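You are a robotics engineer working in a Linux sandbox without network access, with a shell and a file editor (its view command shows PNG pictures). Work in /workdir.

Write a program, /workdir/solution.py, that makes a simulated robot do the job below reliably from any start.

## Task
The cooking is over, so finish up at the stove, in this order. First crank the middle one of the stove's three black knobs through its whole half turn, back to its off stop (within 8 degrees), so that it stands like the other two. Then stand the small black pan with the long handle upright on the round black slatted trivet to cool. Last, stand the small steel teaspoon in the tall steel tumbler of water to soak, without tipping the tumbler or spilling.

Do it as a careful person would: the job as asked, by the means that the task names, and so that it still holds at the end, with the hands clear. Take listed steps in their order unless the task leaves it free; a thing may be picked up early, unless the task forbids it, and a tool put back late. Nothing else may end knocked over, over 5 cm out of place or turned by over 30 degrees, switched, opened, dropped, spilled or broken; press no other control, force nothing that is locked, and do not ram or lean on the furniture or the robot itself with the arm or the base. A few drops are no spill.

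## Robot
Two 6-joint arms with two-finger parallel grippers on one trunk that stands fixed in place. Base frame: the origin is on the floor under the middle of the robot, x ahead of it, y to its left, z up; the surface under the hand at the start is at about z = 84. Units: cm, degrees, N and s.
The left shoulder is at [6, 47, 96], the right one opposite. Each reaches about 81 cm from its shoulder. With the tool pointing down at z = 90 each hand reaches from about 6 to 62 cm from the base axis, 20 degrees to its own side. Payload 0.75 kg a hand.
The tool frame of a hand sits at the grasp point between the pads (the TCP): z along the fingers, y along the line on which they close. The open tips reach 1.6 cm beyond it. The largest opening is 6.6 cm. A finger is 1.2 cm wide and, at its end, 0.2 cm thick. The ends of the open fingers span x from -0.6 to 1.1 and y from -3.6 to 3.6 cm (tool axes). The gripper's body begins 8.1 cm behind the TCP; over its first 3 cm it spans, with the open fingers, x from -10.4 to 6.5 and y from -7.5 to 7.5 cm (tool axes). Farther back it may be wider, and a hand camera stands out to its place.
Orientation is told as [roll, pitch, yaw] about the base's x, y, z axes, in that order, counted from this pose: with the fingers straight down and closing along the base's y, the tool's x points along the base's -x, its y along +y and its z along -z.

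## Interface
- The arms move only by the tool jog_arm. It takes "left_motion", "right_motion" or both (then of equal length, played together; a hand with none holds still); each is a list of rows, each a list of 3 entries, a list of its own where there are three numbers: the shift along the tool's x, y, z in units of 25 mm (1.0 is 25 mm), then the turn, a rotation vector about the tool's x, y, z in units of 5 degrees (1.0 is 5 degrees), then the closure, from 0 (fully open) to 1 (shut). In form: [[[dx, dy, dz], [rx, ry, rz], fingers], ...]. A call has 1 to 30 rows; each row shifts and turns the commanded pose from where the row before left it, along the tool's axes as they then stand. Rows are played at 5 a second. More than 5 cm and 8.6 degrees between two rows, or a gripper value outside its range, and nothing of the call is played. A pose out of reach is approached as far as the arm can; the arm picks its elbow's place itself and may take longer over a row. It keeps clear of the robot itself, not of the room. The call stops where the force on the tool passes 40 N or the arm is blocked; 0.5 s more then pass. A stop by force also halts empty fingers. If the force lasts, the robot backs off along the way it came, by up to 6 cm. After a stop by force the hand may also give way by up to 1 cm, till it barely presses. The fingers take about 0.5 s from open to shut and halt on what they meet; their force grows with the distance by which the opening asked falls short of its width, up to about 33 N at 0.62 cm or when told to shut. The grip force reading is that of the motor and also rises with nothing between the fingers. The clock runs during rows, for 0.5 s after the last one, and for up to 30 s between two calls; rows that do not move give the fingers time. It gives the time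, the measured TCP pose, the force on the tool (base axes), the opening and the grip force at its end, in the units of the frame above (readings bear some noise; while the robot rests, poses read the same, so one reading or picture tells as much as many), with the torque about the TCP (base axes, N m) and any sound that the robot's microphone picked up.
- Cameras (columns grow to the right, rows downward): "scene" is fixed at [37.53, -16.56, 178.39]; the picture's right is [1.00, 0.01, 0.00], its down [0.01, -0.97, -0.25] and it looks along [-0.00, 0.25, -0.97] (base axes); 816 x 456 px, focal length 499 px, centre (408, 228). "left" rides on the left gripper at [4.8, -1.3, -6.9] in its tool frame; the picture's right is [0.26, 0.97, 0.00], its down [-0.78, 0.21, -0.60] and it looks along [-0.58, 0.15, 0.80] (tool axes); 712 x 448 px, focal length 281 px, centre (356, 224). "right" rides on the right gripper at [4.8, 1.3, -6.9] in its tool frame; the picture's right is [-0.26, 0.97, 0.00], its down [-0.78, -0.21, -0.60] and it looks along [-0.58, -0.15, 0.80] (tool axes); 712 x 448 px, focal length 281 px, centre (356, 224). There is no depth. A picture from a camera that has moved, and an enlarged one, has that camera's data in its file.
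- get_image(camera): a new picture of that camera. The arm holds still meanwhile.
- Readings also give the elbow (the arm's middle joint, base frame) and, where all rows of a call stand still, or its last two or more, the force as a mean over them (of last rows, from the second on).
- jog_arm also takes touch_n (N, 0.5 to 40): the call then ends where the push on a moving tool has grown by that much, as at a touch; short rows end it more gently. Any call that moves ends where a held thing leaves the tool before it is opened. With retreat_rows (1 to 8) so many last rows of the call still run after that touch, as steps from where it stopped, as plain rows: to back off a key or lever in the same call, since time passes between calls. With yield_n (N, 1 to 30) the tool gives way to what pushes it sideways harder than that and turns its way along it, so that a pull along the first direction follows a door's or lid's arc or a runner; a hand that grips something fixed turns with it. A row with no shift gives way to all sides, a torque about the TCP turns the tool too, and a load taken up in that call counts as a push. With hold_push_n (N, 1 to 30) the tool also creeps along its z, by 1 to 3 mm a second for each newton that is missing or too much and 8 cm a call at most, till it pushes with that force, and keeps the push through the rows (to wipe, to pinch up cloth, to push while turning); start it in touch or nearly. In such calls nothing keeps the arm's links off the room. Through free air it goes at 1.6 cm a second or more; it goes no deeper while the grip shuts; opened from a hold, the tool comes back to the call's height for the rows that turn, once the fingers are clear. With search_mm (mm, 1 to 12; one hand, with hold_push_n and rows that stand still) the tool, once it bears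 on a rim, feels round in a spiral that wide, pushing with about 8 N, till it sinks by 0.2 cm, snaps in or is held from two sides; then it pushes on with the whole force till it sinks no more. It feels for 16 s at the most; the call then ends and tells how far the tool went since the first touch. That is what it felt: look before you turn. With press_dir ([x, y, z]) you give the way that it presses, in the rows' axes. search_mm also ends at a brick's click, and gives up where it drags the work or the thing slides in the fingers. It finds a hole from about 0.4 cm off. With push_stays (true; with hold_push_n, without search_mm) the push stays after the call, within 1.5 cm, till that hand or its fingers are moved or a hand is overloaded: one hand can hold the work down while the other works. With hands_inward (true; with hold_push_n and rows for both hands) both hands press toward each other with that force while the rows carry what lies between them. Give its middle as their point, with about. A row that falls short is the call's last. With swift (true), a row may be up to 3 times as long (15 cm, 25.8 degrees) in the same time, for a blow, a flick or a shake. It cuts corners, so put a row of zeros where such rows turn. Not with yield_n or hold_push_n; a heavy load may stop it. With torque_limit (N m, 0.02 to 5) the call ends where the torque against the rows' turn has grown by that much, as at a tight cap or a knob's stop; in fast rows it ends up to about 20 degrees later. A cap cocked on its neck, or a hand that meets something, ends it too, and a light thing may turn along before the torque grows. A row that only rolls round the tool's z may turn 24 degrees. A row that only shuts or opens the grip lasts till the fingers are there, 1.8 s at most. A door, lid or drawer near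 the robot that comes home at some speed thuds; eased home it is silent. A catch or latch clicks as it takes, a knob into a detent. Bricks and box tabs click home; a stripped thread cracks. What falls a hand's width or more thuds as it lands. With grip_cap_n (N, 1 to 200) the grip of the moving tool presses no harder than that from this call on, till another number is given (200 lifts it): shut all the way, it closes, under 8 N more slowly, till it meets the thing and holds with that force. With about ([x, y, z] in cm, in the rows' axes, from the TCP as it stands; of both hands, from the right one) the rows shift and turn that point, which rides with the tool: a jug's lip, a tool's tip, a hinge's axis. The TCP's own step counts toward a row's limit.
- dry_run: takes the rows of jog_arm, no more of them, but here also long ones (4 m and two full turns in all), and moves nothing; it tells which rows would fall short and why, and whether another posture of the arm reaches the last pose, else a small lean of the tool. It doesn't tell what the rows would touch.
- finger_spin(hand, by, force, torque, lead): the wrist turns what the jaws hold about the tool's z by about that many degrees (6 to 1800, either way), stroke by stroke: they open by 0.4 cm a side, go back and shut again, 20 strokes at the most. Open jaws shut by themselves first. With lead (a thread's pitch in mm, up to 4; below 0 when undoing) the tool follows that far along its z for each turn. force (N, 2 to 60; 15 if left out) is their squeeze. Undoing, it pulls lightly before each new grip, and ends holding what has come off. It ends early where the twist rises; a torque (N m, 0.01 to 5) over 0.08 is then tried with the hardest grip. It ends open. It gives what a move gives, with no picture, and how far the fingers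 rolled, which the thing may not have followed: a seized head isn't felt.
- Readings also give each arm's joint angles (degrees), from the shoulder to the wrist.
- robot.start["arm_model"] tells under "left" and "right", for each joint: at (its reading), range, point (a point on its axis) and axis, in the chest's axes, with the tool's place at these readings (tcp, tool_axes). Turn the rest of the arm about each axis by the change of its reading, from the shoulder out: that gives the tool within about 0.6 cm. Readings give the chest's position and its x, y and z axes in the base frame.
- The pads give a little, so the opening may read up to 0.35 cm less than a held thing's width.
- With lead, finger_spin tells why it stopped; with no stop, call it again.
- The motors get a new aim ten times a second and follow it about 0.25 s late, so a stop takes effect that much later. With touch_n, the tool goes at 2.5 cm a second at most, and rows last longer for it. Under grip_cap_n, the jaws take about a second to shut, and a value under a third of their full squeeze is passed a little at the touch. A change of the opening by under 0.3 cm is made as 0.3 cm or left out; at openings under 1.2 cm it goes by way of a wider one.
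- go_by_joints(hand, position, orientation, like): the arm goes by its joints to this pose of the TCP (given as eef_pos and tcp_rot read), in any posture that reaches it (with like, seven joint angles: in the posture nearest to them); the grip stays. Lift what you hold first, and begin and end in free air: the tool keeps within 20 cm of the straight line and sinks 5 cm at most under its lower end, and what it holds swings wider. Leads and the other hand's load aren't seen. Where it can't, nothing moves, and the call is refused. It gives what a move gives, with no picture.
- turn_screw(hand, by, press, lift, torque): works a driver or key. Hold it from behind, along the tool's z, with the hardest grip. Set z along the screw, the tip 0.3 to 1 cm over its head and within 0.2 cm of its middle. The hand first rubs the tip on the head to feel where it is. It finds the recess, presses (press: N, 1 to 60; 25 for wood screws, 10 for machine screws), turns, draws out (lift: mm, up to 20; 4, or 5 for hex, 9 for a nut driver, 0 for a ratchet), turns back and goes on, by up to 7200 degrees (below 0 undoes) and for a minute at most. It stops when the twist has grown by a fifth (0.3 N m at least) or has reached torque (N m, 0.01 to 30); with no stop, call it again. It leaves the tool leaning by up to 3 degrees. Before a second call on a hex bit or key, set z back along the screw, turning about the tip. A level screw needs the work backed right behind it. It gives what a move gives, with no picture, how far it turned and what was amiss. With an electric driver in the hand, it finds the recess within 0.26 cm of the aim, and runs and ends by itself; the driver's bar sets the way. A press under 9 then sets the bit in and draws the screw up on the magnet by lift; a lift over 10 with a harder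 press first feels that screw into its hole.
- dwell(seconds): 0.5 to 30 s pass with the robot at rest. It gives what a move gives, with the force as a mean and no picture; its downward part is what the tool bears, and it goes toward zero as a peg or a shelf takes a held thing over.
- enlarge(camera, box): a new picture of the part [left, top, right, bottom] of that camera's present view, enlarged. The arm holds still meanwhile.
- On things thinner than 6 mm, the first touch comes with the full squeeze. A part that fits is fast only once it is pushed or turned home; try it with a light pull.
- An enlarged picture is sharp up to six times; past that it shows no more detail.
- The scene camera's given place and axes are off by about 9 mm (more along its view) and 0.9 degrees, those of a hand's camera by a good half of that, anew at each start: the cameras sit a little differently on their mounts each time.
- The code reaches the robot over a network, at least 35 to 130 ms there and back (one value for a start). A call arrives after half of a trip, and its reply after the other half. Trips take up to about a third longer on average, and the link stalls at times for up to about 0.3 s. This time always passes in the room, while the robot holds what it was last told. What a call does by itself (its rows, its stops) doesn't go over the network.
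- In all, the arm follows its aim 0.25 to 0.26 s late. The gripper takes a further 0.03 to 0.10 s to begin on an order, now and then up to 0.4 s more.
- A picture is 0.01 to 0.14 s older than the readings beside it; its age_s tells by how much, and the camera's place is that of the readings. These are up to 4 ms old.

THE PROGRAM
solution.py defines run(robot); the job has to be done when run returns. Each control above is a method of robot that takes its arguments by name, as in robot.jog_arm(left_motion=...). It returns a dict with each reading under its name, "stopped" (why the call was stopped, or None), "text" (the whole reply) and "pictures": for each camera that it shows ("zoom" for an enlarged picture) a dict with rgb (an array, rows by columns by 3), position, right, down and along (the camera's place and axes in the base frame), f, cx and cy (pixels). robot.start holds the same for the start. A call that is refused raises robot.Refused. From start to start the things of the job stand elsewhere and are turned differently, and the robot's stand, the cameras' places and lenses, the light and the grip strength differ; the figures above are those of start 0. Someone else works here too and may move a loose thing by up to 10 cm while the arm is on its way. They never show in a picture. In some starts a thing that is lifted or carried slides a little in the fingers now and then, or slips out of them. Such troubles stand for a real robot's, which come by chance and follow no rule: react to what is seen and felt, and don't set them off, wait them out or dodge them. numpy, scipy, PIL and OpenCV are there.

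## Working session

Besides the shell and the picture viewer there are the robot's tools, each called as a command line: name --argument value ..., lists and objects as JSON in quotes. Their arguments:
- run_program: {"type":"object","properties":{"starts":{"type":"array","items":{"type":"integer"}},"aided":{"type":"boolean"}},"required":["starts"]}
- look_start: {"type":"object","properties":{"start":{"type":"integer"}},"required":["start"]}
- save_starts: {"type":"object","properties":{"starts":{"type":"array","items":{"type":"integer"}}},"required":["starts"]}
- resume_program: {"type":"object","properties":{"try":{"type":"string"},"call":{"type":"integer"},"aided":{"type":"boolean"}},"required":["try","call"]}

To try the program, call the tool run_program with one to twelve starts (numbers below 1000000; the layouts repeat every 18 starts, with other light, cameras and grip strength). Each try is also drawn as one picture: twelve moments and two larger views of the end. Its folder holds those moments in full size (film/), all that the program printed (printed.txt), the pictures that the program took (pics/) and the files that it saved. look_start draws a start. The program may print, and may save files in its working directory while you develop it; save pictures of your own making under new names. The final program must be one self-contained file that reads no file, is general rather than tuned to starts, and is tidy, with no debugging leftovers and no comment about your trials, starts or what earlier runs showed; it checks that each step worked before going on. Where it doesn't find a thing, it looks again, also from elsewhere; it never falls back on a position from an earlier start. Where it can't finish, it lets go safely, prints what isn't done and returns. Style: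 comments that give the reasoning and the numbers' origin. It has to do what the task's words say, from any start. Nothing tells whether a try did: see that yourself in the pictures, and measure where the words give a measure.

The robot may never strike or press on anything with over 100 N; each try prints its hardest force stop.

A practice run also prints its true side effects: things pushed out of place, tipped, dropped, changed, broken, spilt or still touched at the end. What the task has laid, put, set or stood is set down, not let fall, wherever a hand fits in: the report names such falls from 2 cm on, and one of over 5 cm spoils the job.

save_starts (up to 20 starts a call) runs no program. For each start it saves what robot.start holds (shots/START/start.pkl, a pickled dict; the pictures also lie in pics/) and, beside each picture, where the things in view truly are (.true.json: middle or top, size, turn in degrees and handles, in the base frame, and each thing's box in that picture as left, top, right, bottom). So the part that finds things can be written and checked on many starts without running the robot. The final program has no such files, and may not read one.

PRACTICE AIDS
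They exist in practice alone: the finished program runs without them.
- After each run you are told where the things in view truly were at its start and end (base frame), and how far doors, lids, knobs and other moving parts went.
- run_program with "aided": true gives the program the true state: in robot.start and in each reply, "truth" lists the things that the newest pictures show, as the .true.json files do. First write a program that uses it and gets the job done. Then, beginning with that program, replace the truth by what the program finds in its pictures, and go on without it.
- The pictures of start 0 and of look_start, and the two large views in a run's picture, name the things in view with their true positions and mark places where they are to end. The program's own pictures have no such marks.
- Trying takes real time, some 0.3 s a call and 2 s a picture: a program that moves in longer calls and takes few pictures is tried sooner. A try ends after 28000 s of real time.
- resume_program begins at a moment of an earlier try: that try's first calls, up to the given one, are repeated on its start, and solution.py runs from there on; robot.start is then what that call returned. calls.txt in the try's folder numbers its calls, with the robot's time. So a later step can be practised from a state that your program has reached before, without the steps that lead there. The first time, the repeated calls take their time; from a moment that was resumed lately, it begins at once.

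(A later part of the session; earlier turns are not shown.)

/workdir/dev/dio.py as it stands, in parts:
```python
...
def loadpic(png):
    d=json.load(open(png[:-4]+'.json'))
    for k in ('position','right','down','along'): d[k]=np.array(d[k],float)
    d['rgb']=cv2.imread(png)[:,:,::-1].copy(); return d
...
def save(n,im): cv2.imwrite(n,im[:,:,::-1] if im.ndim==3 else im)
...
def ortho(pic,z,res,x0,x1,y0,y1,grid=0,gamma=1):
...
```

```bash
cd /workdir && cat dev/dio.py dev/mont.py dev/e4.py dev/e6.py && cat tmp/fing.py
```

```text
import json,pickle,glob,os,numpy as np,cv2
def loadpic(png):
    d=json.load(open(png[:-4]+'.json'))
    for k in ('position','right','down','along'): d[k]=np.array(d[k],float)
    d['rgb']=cv2.imread(png)[:,:,::-1].copy(); return d
def start(s): return pickle.load(open(f'/workdir/shots/{s}/start.pkl','rb'))
def things(s):
    T={}
    for c in ('left','right','scene'):
        for t in json.load(open(f'/workdir/shots/{s}/pics/000_{c}.true.json'))['things']:
            if 'centre' in t: T[t['name']]=t
    return T
def save(n,im): cv2.imwrite(n,im[:,:,::-1] if im.ndim==3 else im)
def project(pic,P):
    d=np.asarray(P,float)-pic['position']; z=d@pic['along']
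    return np.stack([pic['cx']+pic['f']*(d@pic['right'])/z,pic['cy']+pic['f']*(d@pic['down'])/z],-1)
def ortho(pic,z,res,x0,x1,y0,y1,grid=0,gamma=1):
    X,Y=np.meshgrid(np.arange(x1,x0,-res),np.arange(y1,y0,-res),indexing='ij')
    P=np.stack([X,Y,X*0+z],-1); uv=project(pic,P).astype(np.float32)
    uv[(P-pic['position'])@pic['along']<1]=-10
    im=cv2.remap(pic['rgb'],uv[...,0]-.5,uv[...,1]-.5,cv2.INTER_CUBIC)
    im=(255*(im/255.)**gamma).astype(np.uint8)
    if grid:
        for x in np.arange(np.ceil(x0/grid)*grid,x1,grid):
            for y in np.arange(np.ceil(y0/grid)*grid,y1,grid): cv2.circle(im,(int(round((y1-y)/res)),int(round((x1-x)/res))),1,(255,255,0),-1)
            cv2.putText(im,'%g'%x,(0,int((x1-x)/res)),0,0.4,(255,0,0),1)
        for y in np.arange(np.ceil(y0/grid)*grid,y1,grid): cv2.putText(im,'%g'%y,(int((y1-y)/res)-5,10),0,0.35,(255,0,0),1)
    return im
import sys,cv2,numpy as np,glob,os
# mont.py out cols scale files...
out,cols,sc=sys.argv[1],int(sys.argv[2]),float(sys.argv[3]); ims=[]
for f in sys.argv[4:]:
    im=cv2.imread(f); im=cv2.resize(im,None,fx=sc,fy=sc,interpolation=cv2.INTER_AREA); cv2.putText(im,f.split('/')[1][:12]+' '+os.path.basename(f)[:-4] if '/' in f else f,(3,13),0,0.45,(0,255,255),1); ims.append(im)
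H=max(i.shape[0] for i in ims);W=max(i.shape[1] for i in ims); rows=(len(ims)+cols-1)//cols
M=np.zeros((rows*H,cols*W,3),np.uint8)
for k,i in enumerate(ims): M[k//cols*H:k//cols*H+i.shape[0],k%cols*W:k%cols*W+i.shape[1]]=i
cv2.imwrite(out,M)
def travel(A,p,R):
    q0,_=ik(A.h,A.p,A.R); q1,_=ik(A.h,np.array(p,float),R)
    n=int(max(np.abs(q1-q0).max()/6,np.linalg.norm(p-A.p)/2.5))+1; rows=[]; pp,RR=A.p,A.R
    for i in range(1,n+1):
        Rn=fk(A.h,q0+(q1-q0)*i/n)[1] if i<n else R; pn=A.p+(p-A.p)*i/n
        rows+=rows_between(pp,RR,pn,Rn,A.g,4.5,8); pp,RR=pn,Rn
    A.p,A.R=pp,RR; return A.play(rows)
def tiles(robot):
    sc=robot.get_image(camera='scene')['pictures']['scene']
    X,Y=np.meshgrid([26,80],[-32,48]); uv=project(sc,np.stack([X.ravel(),Y.ravel(),[84]*4],-1))
    lo=np.clip(uv.min(0),0,[816,456]); hi=np.clip(uv.max(0),0,[816,456])
    nx,ny=np.ceil((hi-lo)/[400,224]).astype(int)
    for i in range(nx):
        for j in range(ny):
            a=lo+(hi-lo-[408,228])*[i/max(1,nx-1),j/max(1,ny-1)]; a=np.clip(a,0,[408,228]).astype(int)
            robot.enlarge(camera='scene',box=[int(a[0]),int(a[1]),int(a[0]+408),int(a[1]+228)])
def run(robot):
    A=Arm(robot,'left'); B=Arm(robot,'right'); snap=lambda t:(A.show(t),robot.get_image(camera='left'))
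    def T(n):
        t=truth(robot.get_image(camera='scene'),n); return np.array(t['centre']),t
    B.go([16,-20,108],DOWN); A.go([16,20,108],DOWN); tiles(robot)
    k,_=T('middle gas knob'); pan,_=T('small black tempering pan'); tr,_=T('trivet'); sp,_=T('teaspoon'); tu,_=T('steel tumbler')
    travel(A,k+[-20,0,20],frame(direction(-5,25),[0,1,0])); snap('cal'); A.grip(0.6); snap('cal'); A.grip(0)
    A.go(k+[-14,0,9],frame(direction(-10,35),[0,1,0])); snap('k1')
    A.go(k+[-9,0,4],frame(direction(-10,28),[0,1,0])); snap('k2')
    A.go(k+[-5,0,1],frame(direction(-10,28),[0,1,0])); snap('k3')
    A.go(k+[-14,0,14]); 
    Rp=rot([0,1,0],-20)@rot([1,0,0],-18)@frame([0,0,-1],[-1,0,0])
    g=pan+[0,-5.3,1.6]
    travel(A,g+[0,3,14],Rp); snap('p1'); A.fine(g-5*Rp[:,2]); snap('p2')
    pan2,_=T('small black tempering pan'); print(pan2-pan); g=g+pan2-pan; pan=pan2; A.fine(g-5*Rp[:,2])
    A.fine(g); snap('p3'); A.grip(1); snap('grip')
    A.go(A.p+[0,1.5,0.7]);A.go(A.p+[0,0,3.0]); snap('lift'); print(T('small black tempering pan')[1])
    d=tr-(pan+[0,5.9,0]); d[2]=0; A.go(A.p+d*0.45-[0,1.5,0]); snap('half'); A.go(A.p+d*0.55); snap('over'); print(T('small black tempering pan')[1])
    for i in range(5):
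        A.go(A.p+[0,0,-0.5]); A.show('down')
    print(T('small black tempering pan')[1]); A.grip(0.3); snap('open'); A.go(A.p-7*Rp[:,2]); snap('away'); A.go(A.p+[0,0,8]);print(T('small black tempering pan')[1])
    Rs=rot(UP,12)@rot([0,1,0],-6)@rot([1,0,0],-36)@frame([0,0,-1],[1,0,0]); A.g=0.5
    g=sp+[0,4,0.9]
    travel(A,g+[-4,6,14],Rs); snap('s1'); A.fine(g+[0,2,4]); snap('s2')
    sp2,_=T('teaspoon'); print(sp2-sp); g=g+sp2-sp; A.fine(g+[0,2,4]); A.fine(g+[0,0,1.5]); snap('s3')
    for i in range(5):
        A.go(A.p+[0,0,-0.4]); A.show('down')
    A.grip(1); snap('grip'); A.go(A.p+[-1,1,3]); snap('lift'); print(T('teaspoon')[1])
    st=np.array([-np.cos(np.radians(36)),0,np.sin(np.radians(36))])
    z=direction(-45,24); Ri=frame(z,np.cross(z,UP)); s=Ri@st; print('s',s)
    top=tu+[0,0,7.2]-11*s; print(ik('left',top,Ri),ik('left',top-[0,0,11],Ri))
    A.go(A.p+[-6,5,14]); travel(A,top+[-3,6,0],Ri); snap('t1'); A.fine(top); snap('t2'); print(T('teaspoon')[1]); tu2,_=T('steel tumbler'); print(tu2-tu)
    A.go(A.p+tu2-tu)
    A.go(A.p+[0,0,-6]); snap('t3'); A.go(A.p+[0,0,-5]); snap('t4'); print(T('teaspoon')[1])
    A.grip(0.6); snap('rel'); A.go(A.p-4*Ri[:,2]+[0,0,3]); snap('away'); A.go(A.p+[-5,10,8]); A.g=0; travel(A,np.array([16,20,108.]),DOWN); tiles(robot); print(T('teaspoon')[1])
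def run(robot):
    np.set_printoptions(precision=2,suppress=True)
    A=Arm(robot,'left'); B=Arm(robot,'right'); log=[]
    def T(n):
        t=truth(A.r,n); return np.array(t['centre']),t
    def rec(tag): log.append((tag,ik('left',A.p,A.R)[0],ik('left',*pose(A.r,'left'))[0],A.r['left_joint angles'],A.r['left_ft_force'],A.r['t']))
    def settle(p,R,n=3):
        for i in range(n):
            m,M=pose(A.r,'left'); A.go(A.p+p-m,R@M.T@A.R); rec('settle')
    def rep(tag):
        p,R=pose(A.r,'left'); t=T('small black tempering pan')[1]
        print(f"{tag:6s}",p,'err',p-A.p,'pan',t['centre'],t['yaw'],t['tilt'],t['foot_top_z'],A.r['left_finger_gap'],A.r['left_gripper_force'])
    B.go([16,-20,108],DOWN); robot.get_image(camera='scene')
    rng=np.random.default_rng(0)
    for tag,p,R in (('a',[38,20,102],rot([1,0,0],-20)@DOWN),('b',[62,14,100],frame(direction(-10,30),[0,1,0]))):
        travel(A,np.array(p,float),R); q0=ik('left',A.p,A.R)[0]; rec('tr')
        for i in range(10):
            q=q0+rng.uniform(-1,1,6)*(3 if i<14 else 1); A.go(*fk('left',q)); rec(tag)
        for i in range(3): A.grip(0); rec('wait')
    A.go([50,14,104])
    def trial(tag,gp,R,op=0.3):
        A.g=op; travel(A,gp+[0,0,11],R); robot.get_image(camera='scene'); A.grip(op); d=T('small black tempering pan')[0]-pan; d[2]=0; gp=gp+d
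        settle(gp-4*R[:,2],R,2); settle(gp,R,2); A.grip(1); rep(tag); robot.get_image(camera='left')
        settle(gp+[0,1,2],R,2); settle(gp+[0,1,5],R,2); rep('up5'); robot.get_image(camera='left'); A.r=robot.dwell(seconds=5); rep('dwell')
        settle(gp+[0,1,0.2],R,2); A.grip(op); A.go(A.p-4*R[:,2]+[0,0,1]); A.go(A.p+[0,0,8])
    pan,_=T('small black tempering pan')
    R=rot([0,1,0],-10)@rot([1,0,0],-28)@frame([0,0,-1],[1,0,0]); trial('deep',pan+[0,-4.8,1.5]+1.8*R[:,2],R,0.45)
    pan,_=T('small black tempering pan')
    R=rot([0,1,0],-25)@rot([1,0,0],-5)@frame([0,0,-1],[-1,0,0]); trial('neck',pan+[0,-1.9,0.7]+1.0*R[:,2],R,0.45)
    pan,_=T('small black tempering pan'); c=pan+[0,5.9,0]; c[2]=84
    o=direction(110,0); R=frame(-o*np.sin(0.3)-UP*np.cos(0.3),o); print(ik('left',c+o*5.9+[0,0,3],R)); trial('rim',c+o*5.9+[0,0,3.0],R,0.45)
    pickle.dump(log,open('log.pkl','wb'))
import sys; sys.path.insert(0,'dev')
from base import *; from dio import loadpic,save
from scipy.optimize import least_squares
from scipy.ndimage import map_coordinates, distance_transform_edt as edt
np.set_printoptions(precision=3,suppress=True)
D='runs/005_start0/pics/'
S={'left':[('005_left','006_zoom',6.59),('008_left','009_zoom',4.29),('011_left','012_zoom',2.0)],'right':[('020_right','021_zoom',6.59),('024_right','025_zoom',4.29),('027_right','028_zoom',2.0)]}
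NOM={'left':([4.8,-1.3,-6.9],[0.26,0.97,0],[-0.58,0.15,0.8]),'right':([4.8,1.3,-6.9],[-0.26,0.97,0],[-0.58,-0.15,0.8])}
import pickle
# exact nominal mounts from start readings
M={}
for h in S:
    P=[];Rs=[]
    for s in range(18):
        d=pickle.load(open(f'shots/{s}/start.pkl','rb')); p,R=pose(d,h); c=d['pictures'][h]
        P.append(R.T@(c['position']-p)); Rs.append(R.T@np.column_stack([c['right'],c['down'],c['along']]))
    print(h,np.mean(P,0),np.std(P,0),'\n',np.mean(Rs,0),np.std(Rs,0).max()); M[h]=(np.mean(P,0),np.mean(Rs,0))
M['left']=(np.array([4.78,-1.298,-6.942]),M['left'][1]); M['right']=(np.array([4.808,1.348,-6.891]),M['right'][1])
def sdf(pic):
    g=cv2.GaussianBlur(pic['rgb'].astype(np.float32).mean(2),(0,0),0.7); m=g<115
    return np.where(m,0.5-edt(m),edt(~m)-0.5)
data=[(h,loadpic(D+n+'.png'),g) for h in S for a,b,g in S[h] for n in (b,a) if not (h=='right' and g<3)]; data=[(h,p,g,sdf(p)) for h,p,g in data]
def pts(m,g):
    w,g0,th,rx,ry,ex,ey,tz=m; wide=g>4; g=g+g0; out=[]
    for s in (-1,1):
        t=np.linspace(0.1,3.0,14)[:,None]
        out.append(np.array([w,s*(g/2+th),tz])+t*[rx,s*ry,-1]); out.append(np.array([-w,s*g/2,tz])+2*t*[-ex,s*ey,-1])
        if wide: out.append(np.array([0,s*g/2,tz])+np.linspace(-w,w,7)[:,None]*[1,0,0])
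        out.append(np.array([[w,s*(g/2+th/2),tz]]*3))
    return np.vstack(out)
def uv(h,p,P,c):
    q=(P-M[h][0]-c[:3])@(Rot.from_rotvec(c[3:]).as_matrix()@M[h][1]); return q[:,:2]/q[:,2:]*p['f']+[p['cx'],p['cy']]
def res(x):
    r=[]
    for h,p,g,sd in data:
        c=x[8:14] if h=='left' else x[14:]; u=uv(h,p,pts(x[:8],g),c)
        ok=(u[:,0]>1)&(u[:,0]<710)&(u[:,1]>1)&(u[:,1]<446)
        r.append(map_coordinates(sd,[u[:,1]-.5,u[:,0]-.5],order=1,mode='nearest')*ok)
    return np.r_[np.concatenate(r),(x[7]-1.6)*300,x[8:11]*2,x[14:17]*2,x[11:14]*200,x[17:]*200]
best=None
for k in range(25):
    x0=np.r_[0.55,0,0.2,0.15,0.4,0.15,0,1.6,np.random.randn(3)*.3,0,0,0,np.random.randn(3)*.3,0,0,0]
    f=least_squares(res,x0,loss='soft_l1',f_scale=2,diff_step=None,x_scale=np.r_[[1]*11,[.05]*3,1,1,1,[.05]*3])
    if best is None or f.cost<best.cost: best=f
x=best.x; print(best.cost,x[:8],x[8:14],x[14:],np.abs(best.fun).mean())

ims=[]
def hull(g):
    out=[]
    for s in (-1,1):
        P=np.array([[0.55,0,1.65],[0.55,0.2,1.65],[-0.55,0,1.65],[1.5,0.2,-2.2],[1.5,1.7,-2.2],[2.6,0.3,-3.6],[2.6,2.5,-3.6],[3.0,0.4,-5.0],[3.0,3.4,-5.0],[-1.7,0.3,-7],[-1.7,3.4,-7],[2.2,3.4,-7]])
        P[:,1]=s*(P[:,1]+g/2); out.append(P)
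    return out
for h,p,g in [(h,loadpic(D+a+'.png'),g) for h in S for a,b,g in S[h]]+[('left',loadpic(D+'014_left.png'),0),('right',loadpic(D+'030_right.png'),0)]:
    im=p['rgb'].copy(); c=x[8:14] if h=='left' else x[14:]
    for u in uv(h,p,pts(x[:8],g),c): cv2.circle(im,(int(u[0]),int(u[1])),2,(255,0,0),-1)
    for P in hull(g): cv2.polylines(im,[cv2.convexHull(uv(h,p,P,c).astype(np.int32))],True,(0,255,0),2)
    ims.append(cv2.resize(im,None,fx=.6,fy=.6))
save('tmp/m.png',np.vstack([np.hstack(ims[:4]),np.hstack(ims[4:])]))
```

View /workdir/start0/pics/000_scene.png

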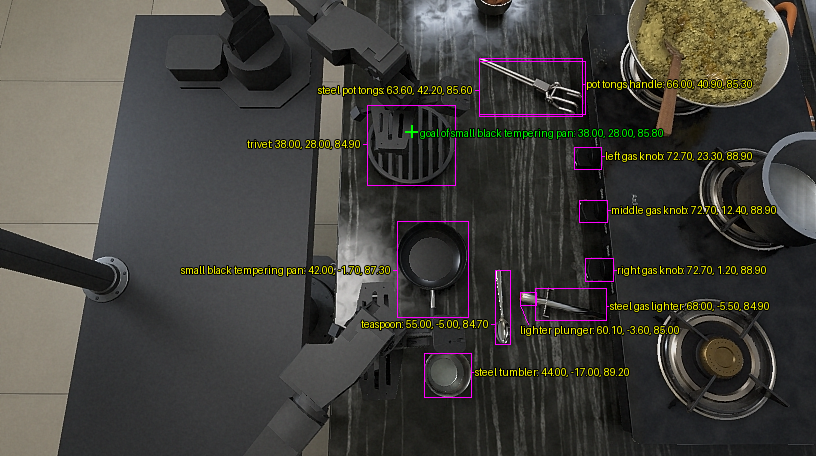

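```bash
cd /workdir && ls runs/006_start3/pics/*.png runs/003_start17/pics/*.png runs/004_start14/pics/*.png | tr '\n' ' '; python3 dev/mont.py tmp/m.png 4 0.55 runs/006_start3/pics/0[0-4]*_left.png; python3 dev/mont.py tmp/m2.png 4 0.5 shots/{0,1,2,4,5,6,7,8,10,11,12,13,14,15,16,17}/pics/000_scene.png
```

```text
runs/003_start17/pics/000_left.png runs/003_start17/pics/000_right.png runs/003_start17/pics/000_scene.png runs/003_start17/pics/001_zoom.png runs/003_start17/pics/002_zoom.png runs/003_start17/pics/003_zoom.png runs/003_start17/pics/011_left.png runs/003_start17/pics/013_left.png runs/003_start17/pics/014_zoom.png runs/003_start17/pics/015_scene.png runs/004_start14/pics/000_left.png runs/004_start14/pics/000_right.png runs/004_start14/pics/000_scene.png runs/004_start14/pics/004_left.png runs/004_start14/pics/006_left.png runs/004_start14/pics/010_left.png runs/004_start14/pics/013_left.png runs/004_start14/pics/015_left.png runs/004_start14/pics/022_left.png runs/006_start3/pics/000_left.png runs/006_start3/pics/000_right.png runs/006_start3/pics/000_scene.png runs/006_start3/pics/003_scene.png runs/006_start3/pics/004_zoom.png runs/006_start3/pics/005_zoom.png runs/006_start3/pics/006_zoom.png runs/006_start3/pics/007_zoom.png runs/006_start3/pics/008_scene.png runs/006_start3/pics/009_scene.png runs/006_start3/pics/010_scene.png runs/006_start3/pics/011_scene.png runs/006_start3/pics/012_scene.png runs/006_start3/pics/014_left.png runs/006_start3/pics/016_left.png runs/006_start3/pics/020_left.png runs/006_start3/pics/022_left.png runs/006_start3/pics/024_left.png runs/006_start3/pics/028_left.png runs/006_start3/pics/032_left.png runs/006_start3/pics/033_scene.png runs/006_start3/pics/038_left.png runs/006_start3/pics/040_left.png runs/006_start3/pics/044_left.png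 runs/006_start3/pics/045_scene.png runs/006_start3/pics/047_left.png runs/006_start3/pics/049_left.png runs/006_start3/pics/050_scene.png runs/006_start3/pics/056_scene.png runs/006_start3/pics/058_left.png runs/006_start3/pics/060_left.png runs/006_start3/pics/062_scene.png runs/006_start3/pics/066_left.png runs/006_start3/pics/069_left.png runs/006_start3/pics/070_scene.png runs/006_start3/pics/075_left.png runs/006_start3/pics/083_left.png runs/006_start3/pics/085_left.png runs/006_start3/pics/087_scene.png runs/006_start3/pics/092_left.png runs/006_start3/pics/095_left.png runs/006_start3/pics/096_scene.png runs/006_start3/pics/097_scene.png runs/006_start3/pics/100_left.png runs/006_start3/pics/102_left.png runs/006_start3/pics/103_scene.png runs/006_start3/pics/105_left.png runs/006_start3/pics/107_left.png runs/006_start3/pics/112_scene.png runs/006_start3/pics/113_zoom.png runs/006_start3/pics/114_zoom.png runs/006_start3/pics/115_zoom.png runs/006_start3/pics/116_zoom.png runs/006_start3/pics/117_scene.png 
```

View /workdir/tmp/m.png

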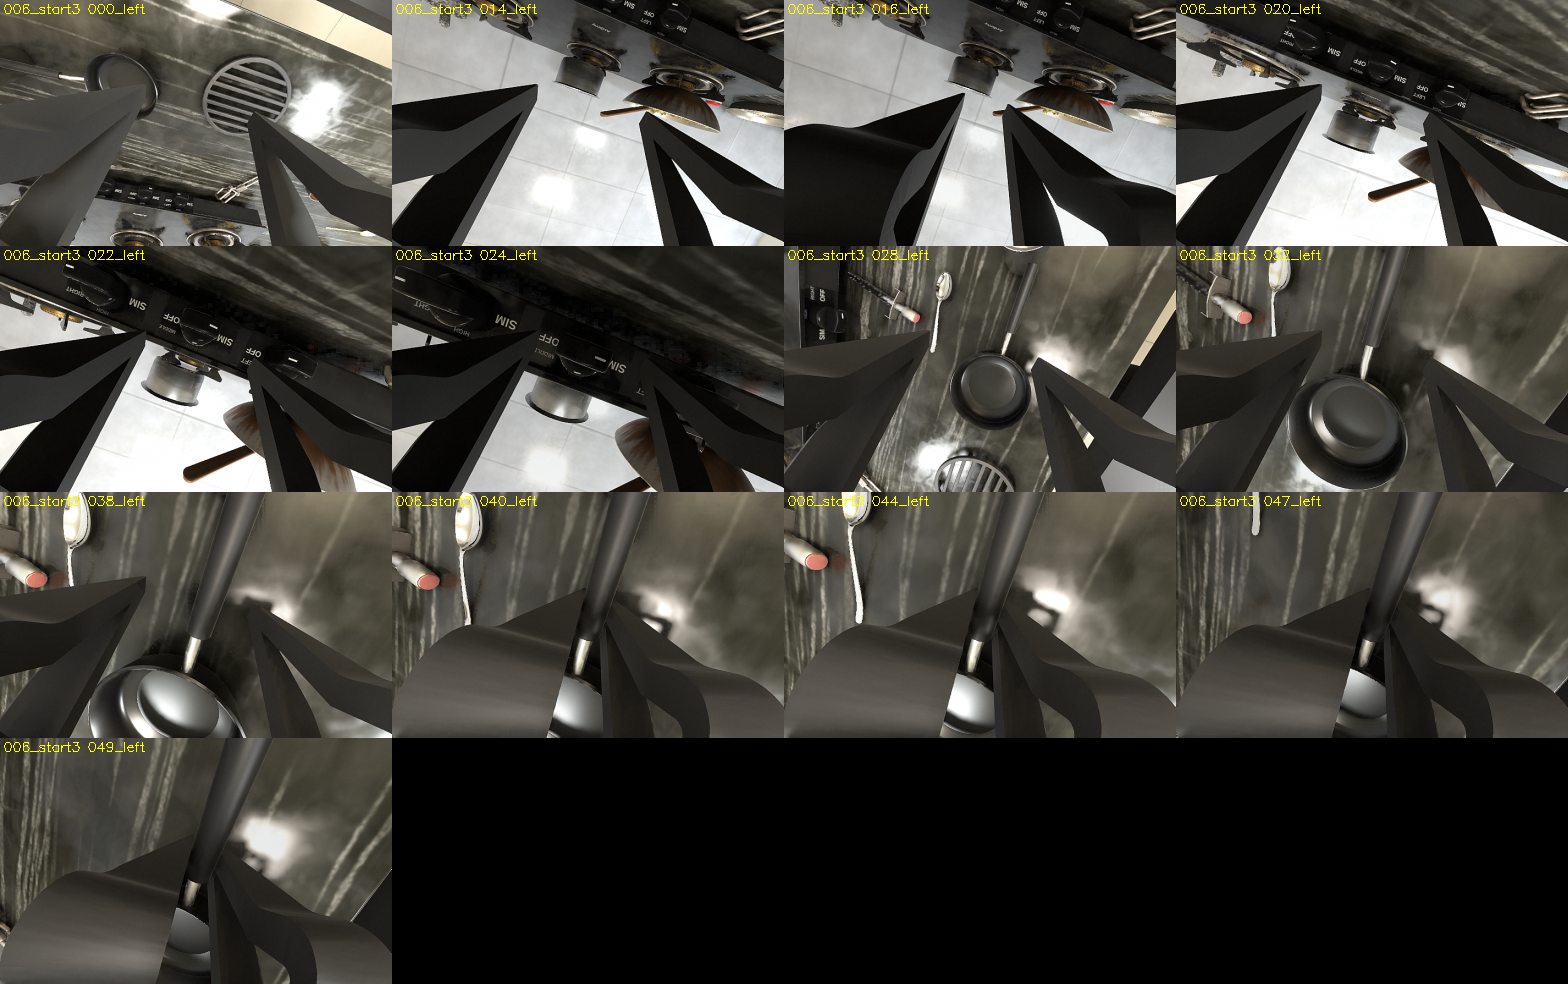

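View /workdir/tmp/m2.png

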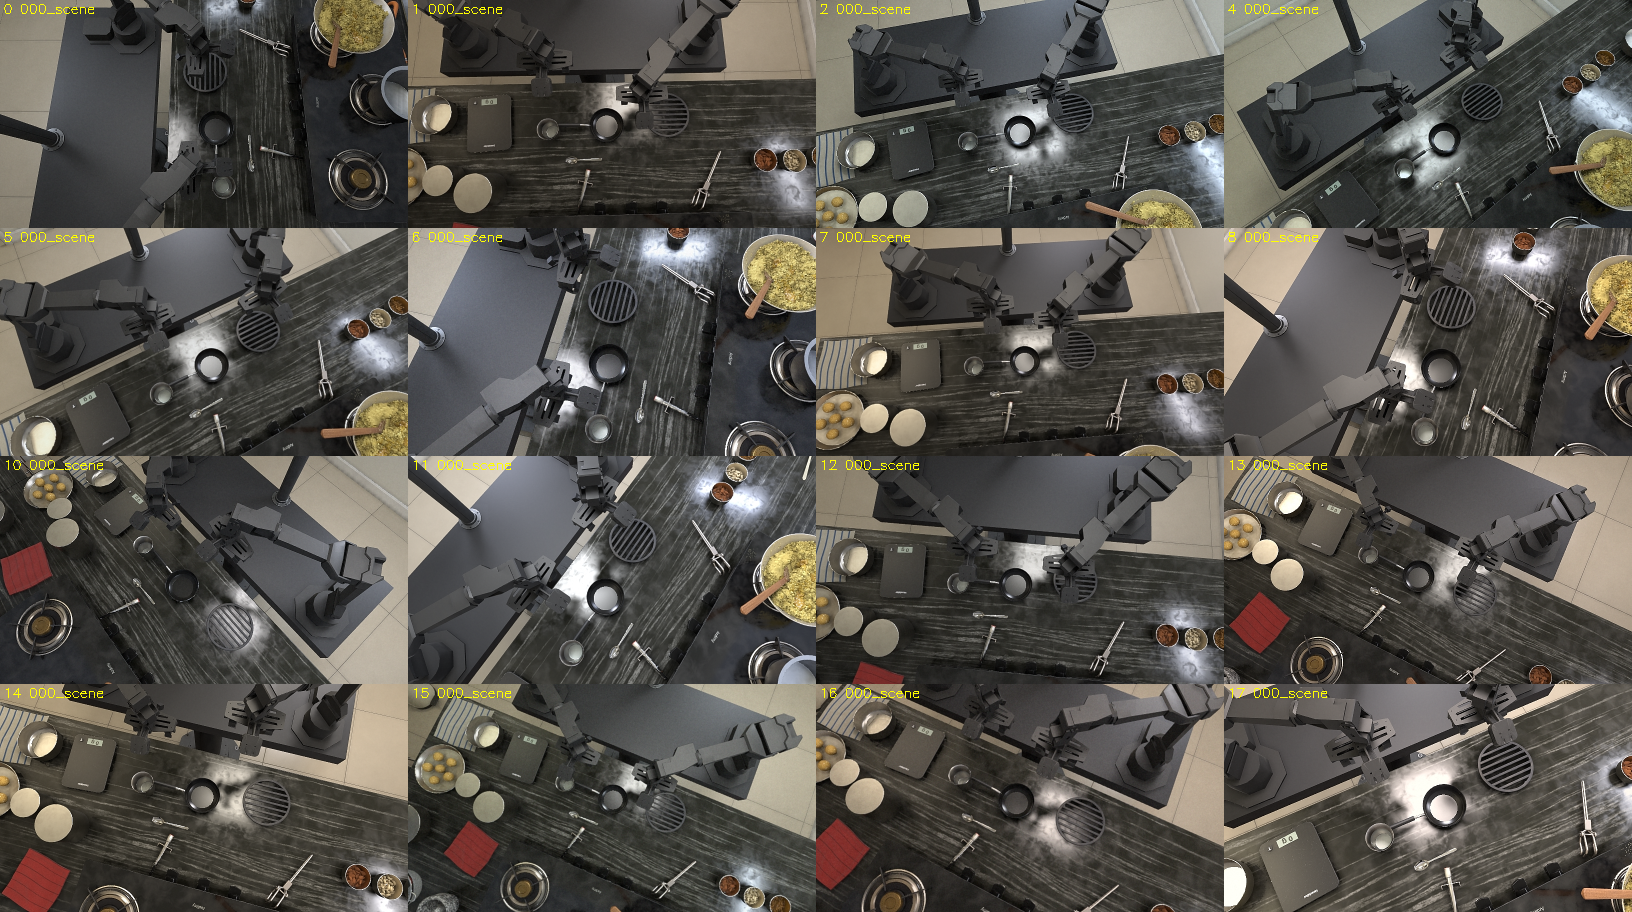

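```bash
cd /workdir && cat runs/006_start3/pics/028_left.json; ls runs/006_start3; head -30 runs/006_start3/calls.txt; head -c 1500 shots/3/pics/000_left.true.json
cat > tmp/r1.py <<'E'
import sys; sys.path.insert(0,'dev')
from dio import *
D='runs/006_start3/pics/'
tiles=[loadpic(D+'00%d_zoom.png'%i) for i in (4,5,6,7)]
box=(24,78,-35,50)
def hp(im):
    g=np.log(im.astype(np.float32).mean(2)+8); b=cv2.GaussianBlur(g,(0,0),1.0)-cv2.GaussianBlur(g,(0,0),6)
    return b/np.sqrt(cv2.GaussianBlur(b*b,(0,0),15)+1e-4)
m=np.max([ortho(t,84,.1,*box) for t in tiles],0)
h=ortho(loadpic(D+'028_left.png'),84,.1,*box)
v=lambda a:np.repeat(np.clip(128+50*a,0,255).astype(np.uint8)[...,None],3,2)
save('tmp/m.png',np.vstack([np.hstack([m,h]),np.hstack([v(hp(m)),v(hp(h))])]))
E
python3 tmp/r1.py
```

```text
{"position": [40.49, -6.16, 111.24], "right": [-0.9323, -0.2467, -0.2645], "down": [-0.3103, 0.9212, 0.2348], "along": [0.1857, 0.301, -0.9354], "f": 280.6, "cx": 356.0, "cy": 224.0, "age_s": 0.028}calls.txt
film
film.png
pics
printed.txt
solution.py
1 2.4 s jog_arm
2 4.4 s jog_arm
3 4.5 s get_image
4 4.6 s enlarge
5 4.7 s enlarge
6 4.8 s enlarge
7 4.9 s enlarge
8 5.0 s get_image
9 5.1 s get_image
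10 5.2 s get_image
11 5.3 s get_image
12 5.4 s get_image
13 9.0 s jog_arm
14 9.1 s get_image
15 10.3 s jog_arm
16 10.4 s get_image
17 11.6 s jog_arm
18 13.4 s jog_arm
19 13.5 s get_image
20 14.7 s jog_arm
21 14.8 s get_image
22 15.8 s jog_arm
23 15.8 s get_image
24 17.9 s jog_arm
25 22.9 s jog_arm
26 22.9 s get_image
27 24.3 s jog_arm
28 25.1 s jog_arm
29 25.2 s get_image
30 25.3 s get_image
{"time_s": 0.0, "things": [{"name": "middle gas knob", "centre": [72.7, 12.4, 88.9], "handles": [[71.4, 12.4, 88.9]], "moves": "turns", "axis": [-1.0, 0.0, 0.0], "pivot": [74.4, 12.4, 88.9], "now": 180.0, "shut_open": [0.0, 180.0], "box": [250, 337, 279, 368]}, {"name": "small black tempering pan", "centre": [42.0, -1.7, 87.3], "size": [24.7, 12.9, 6.7], "yaw": -90.0, "tilt": 0, "foot_top_z": [84.0, 90.7], "box": [0, 96, 288, 219]}, {"name": "trivet", "top": [38.0, 28.0, 85.8], "size": [12.2, 12.2], "yaw": -90.0}, {"name": "teaspoon", "centre": [55.0, -5.0, 84.7], "size": [14.0, 2.9, 1.4], "yaw": -90.0, "tilt": 0, "foot_top_z": [84.0, 85.4], "handles": [[55.0, -3.1, 84.7]]}, {"name": "tumbler", "top": [44.0, -17.0, 84.4], "size": [3.5, 3.5], "yaw": -90.0}, {"name": "steel tumbler", "centre": [44.0, -17.0, 89.2], "size": [7.7, 7.5, 10.4], "yaw": -90.0, "tilt": 0, "foot_top_z": [84.0, 94.4], "box": [0, 83, 61, 159]}, {"name": "trivet", "centre": [38.0, 28.0, 84.9], "size": [18.0, 18.0, 1.8], "yaw": -90.0, "tilt": 0, "foot_top_z": [84.0, 85.8], "box": [368, 102, 530, 248]}, {"name": "lighter plunger", "centre": [60.1, -3.6, 85.0], "moves": "slides", "axis": [0.97, -0.24, -0.02], "now": -0.0, "shut_open": [0.0, 1.4]}, {"name": "steel gas lighter", "centre": [68.0, -5.5, 84.9], "size": [13.2, 5.5, 2.0], "yaw": 166.0, "tilt": 1, "foot_top_z": [83.8, 86.0]}, {"name": "kitchen scale", "centre":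 [40.0, -42.0, 84.9], "size": [17.0, 22.0, 1.8], "yaw": -86.0, "tilt": 0, "foot_top_z": [84
```

View /workdir/tmp/m.png

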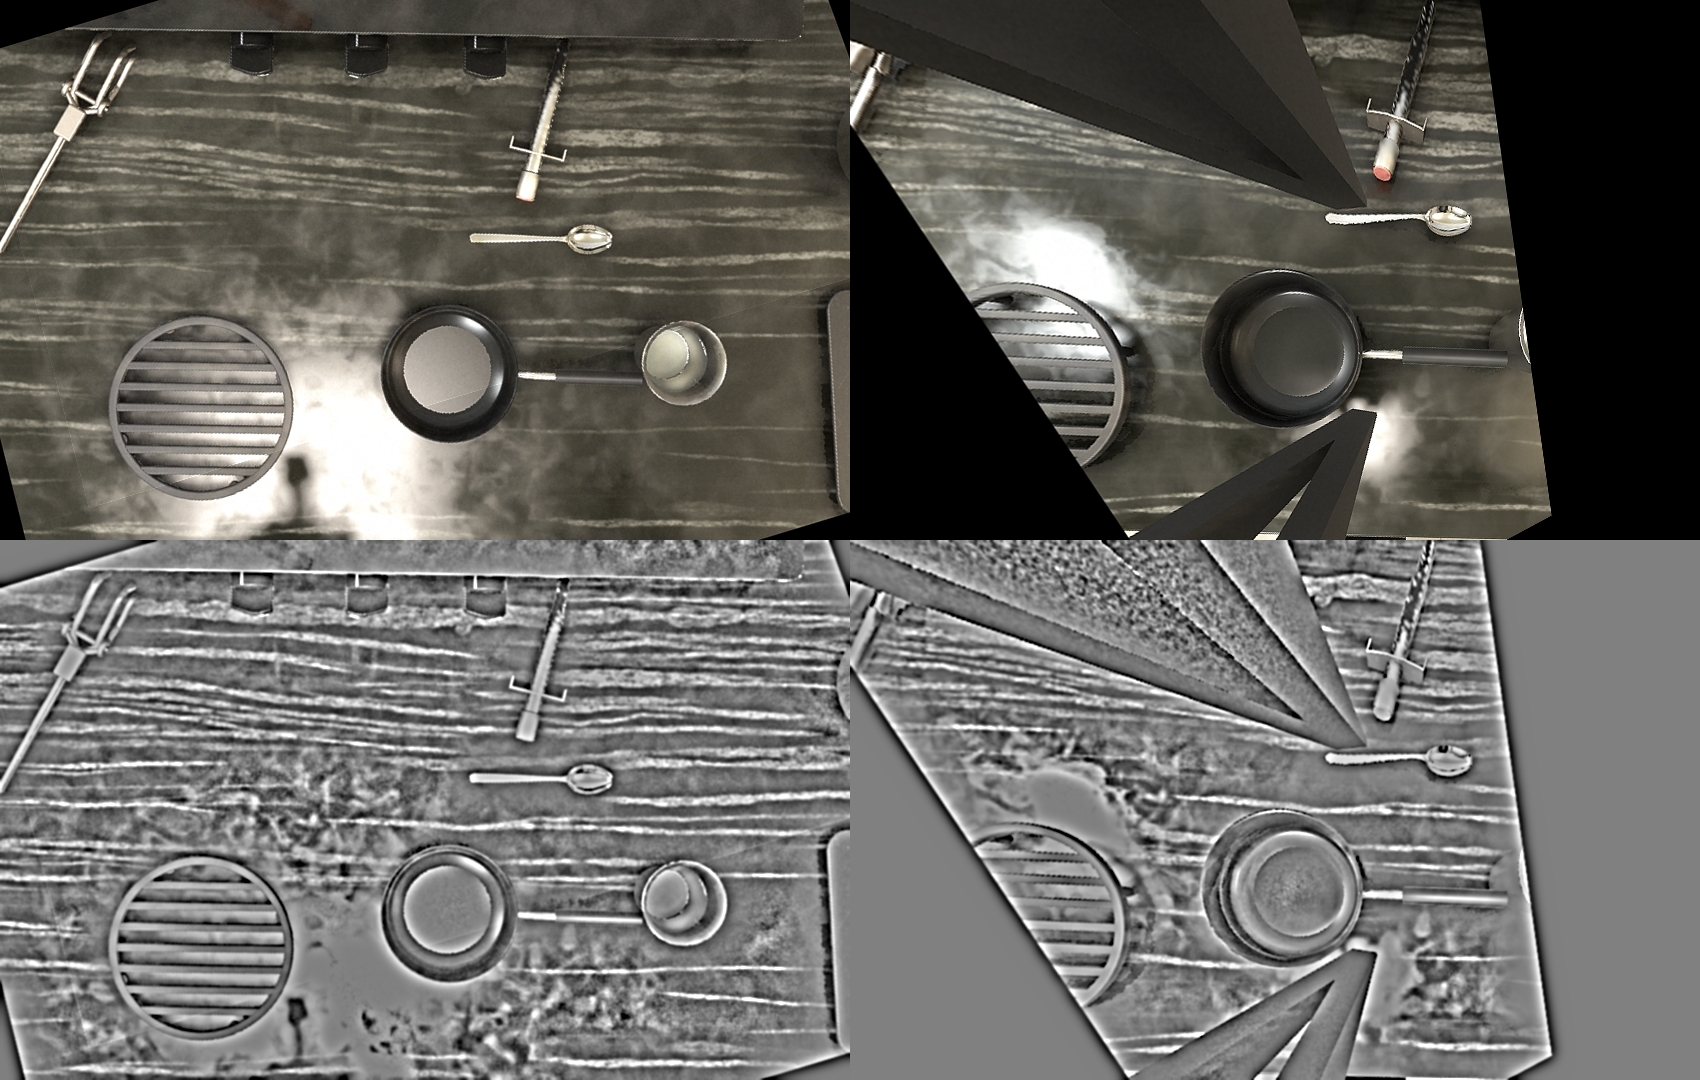

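```bash
cd /workdir && sed -i 's/(x\[7\]-1.6)\*300,/(x[7]-1.6)*300,(x[0]-0.55)*300,x[1]*100,(x[2]-0.17)*100,/' tmp/fing.py && sed -i 's/for k in range(25)/for k in range(12)/' tmp/fing.py && python3 tmp/fing.py && python3 dev/mont.py tmp/m2.png 2 1.0 runs/005_start0/pics/{005_left,006_zoom,011_left,012_zoom}.png
```

```text
left [ 4.734 -1.261 -6.855] [0.151 0.04  0.197] 
 [[ 0.256 -0.776 -0.577]
 [ 0.967  0.205  0.153]
 [ 0.    -0.597  0.802]] 0.0011422961262000147
right [ 4.786  1.289 -6.886] [0.07  0.065 0.021] 
 [[-0.256 -0.775 -0.577]
 [ 0.967 -0.205 -0.153]
 [ 0.    -0.597  0.802]] 0.0009647236997131973
91.70441607406089 [0.513 0.016 0.146 0.202 0.423 0.336 0.091 1.6  ] [ 0.079  0.341  0.096 -0.003 -0.004 -0.007] [-0.777  0.597  0.501 -0.005 -0.004 -0.007] 0.34463587368594545
```

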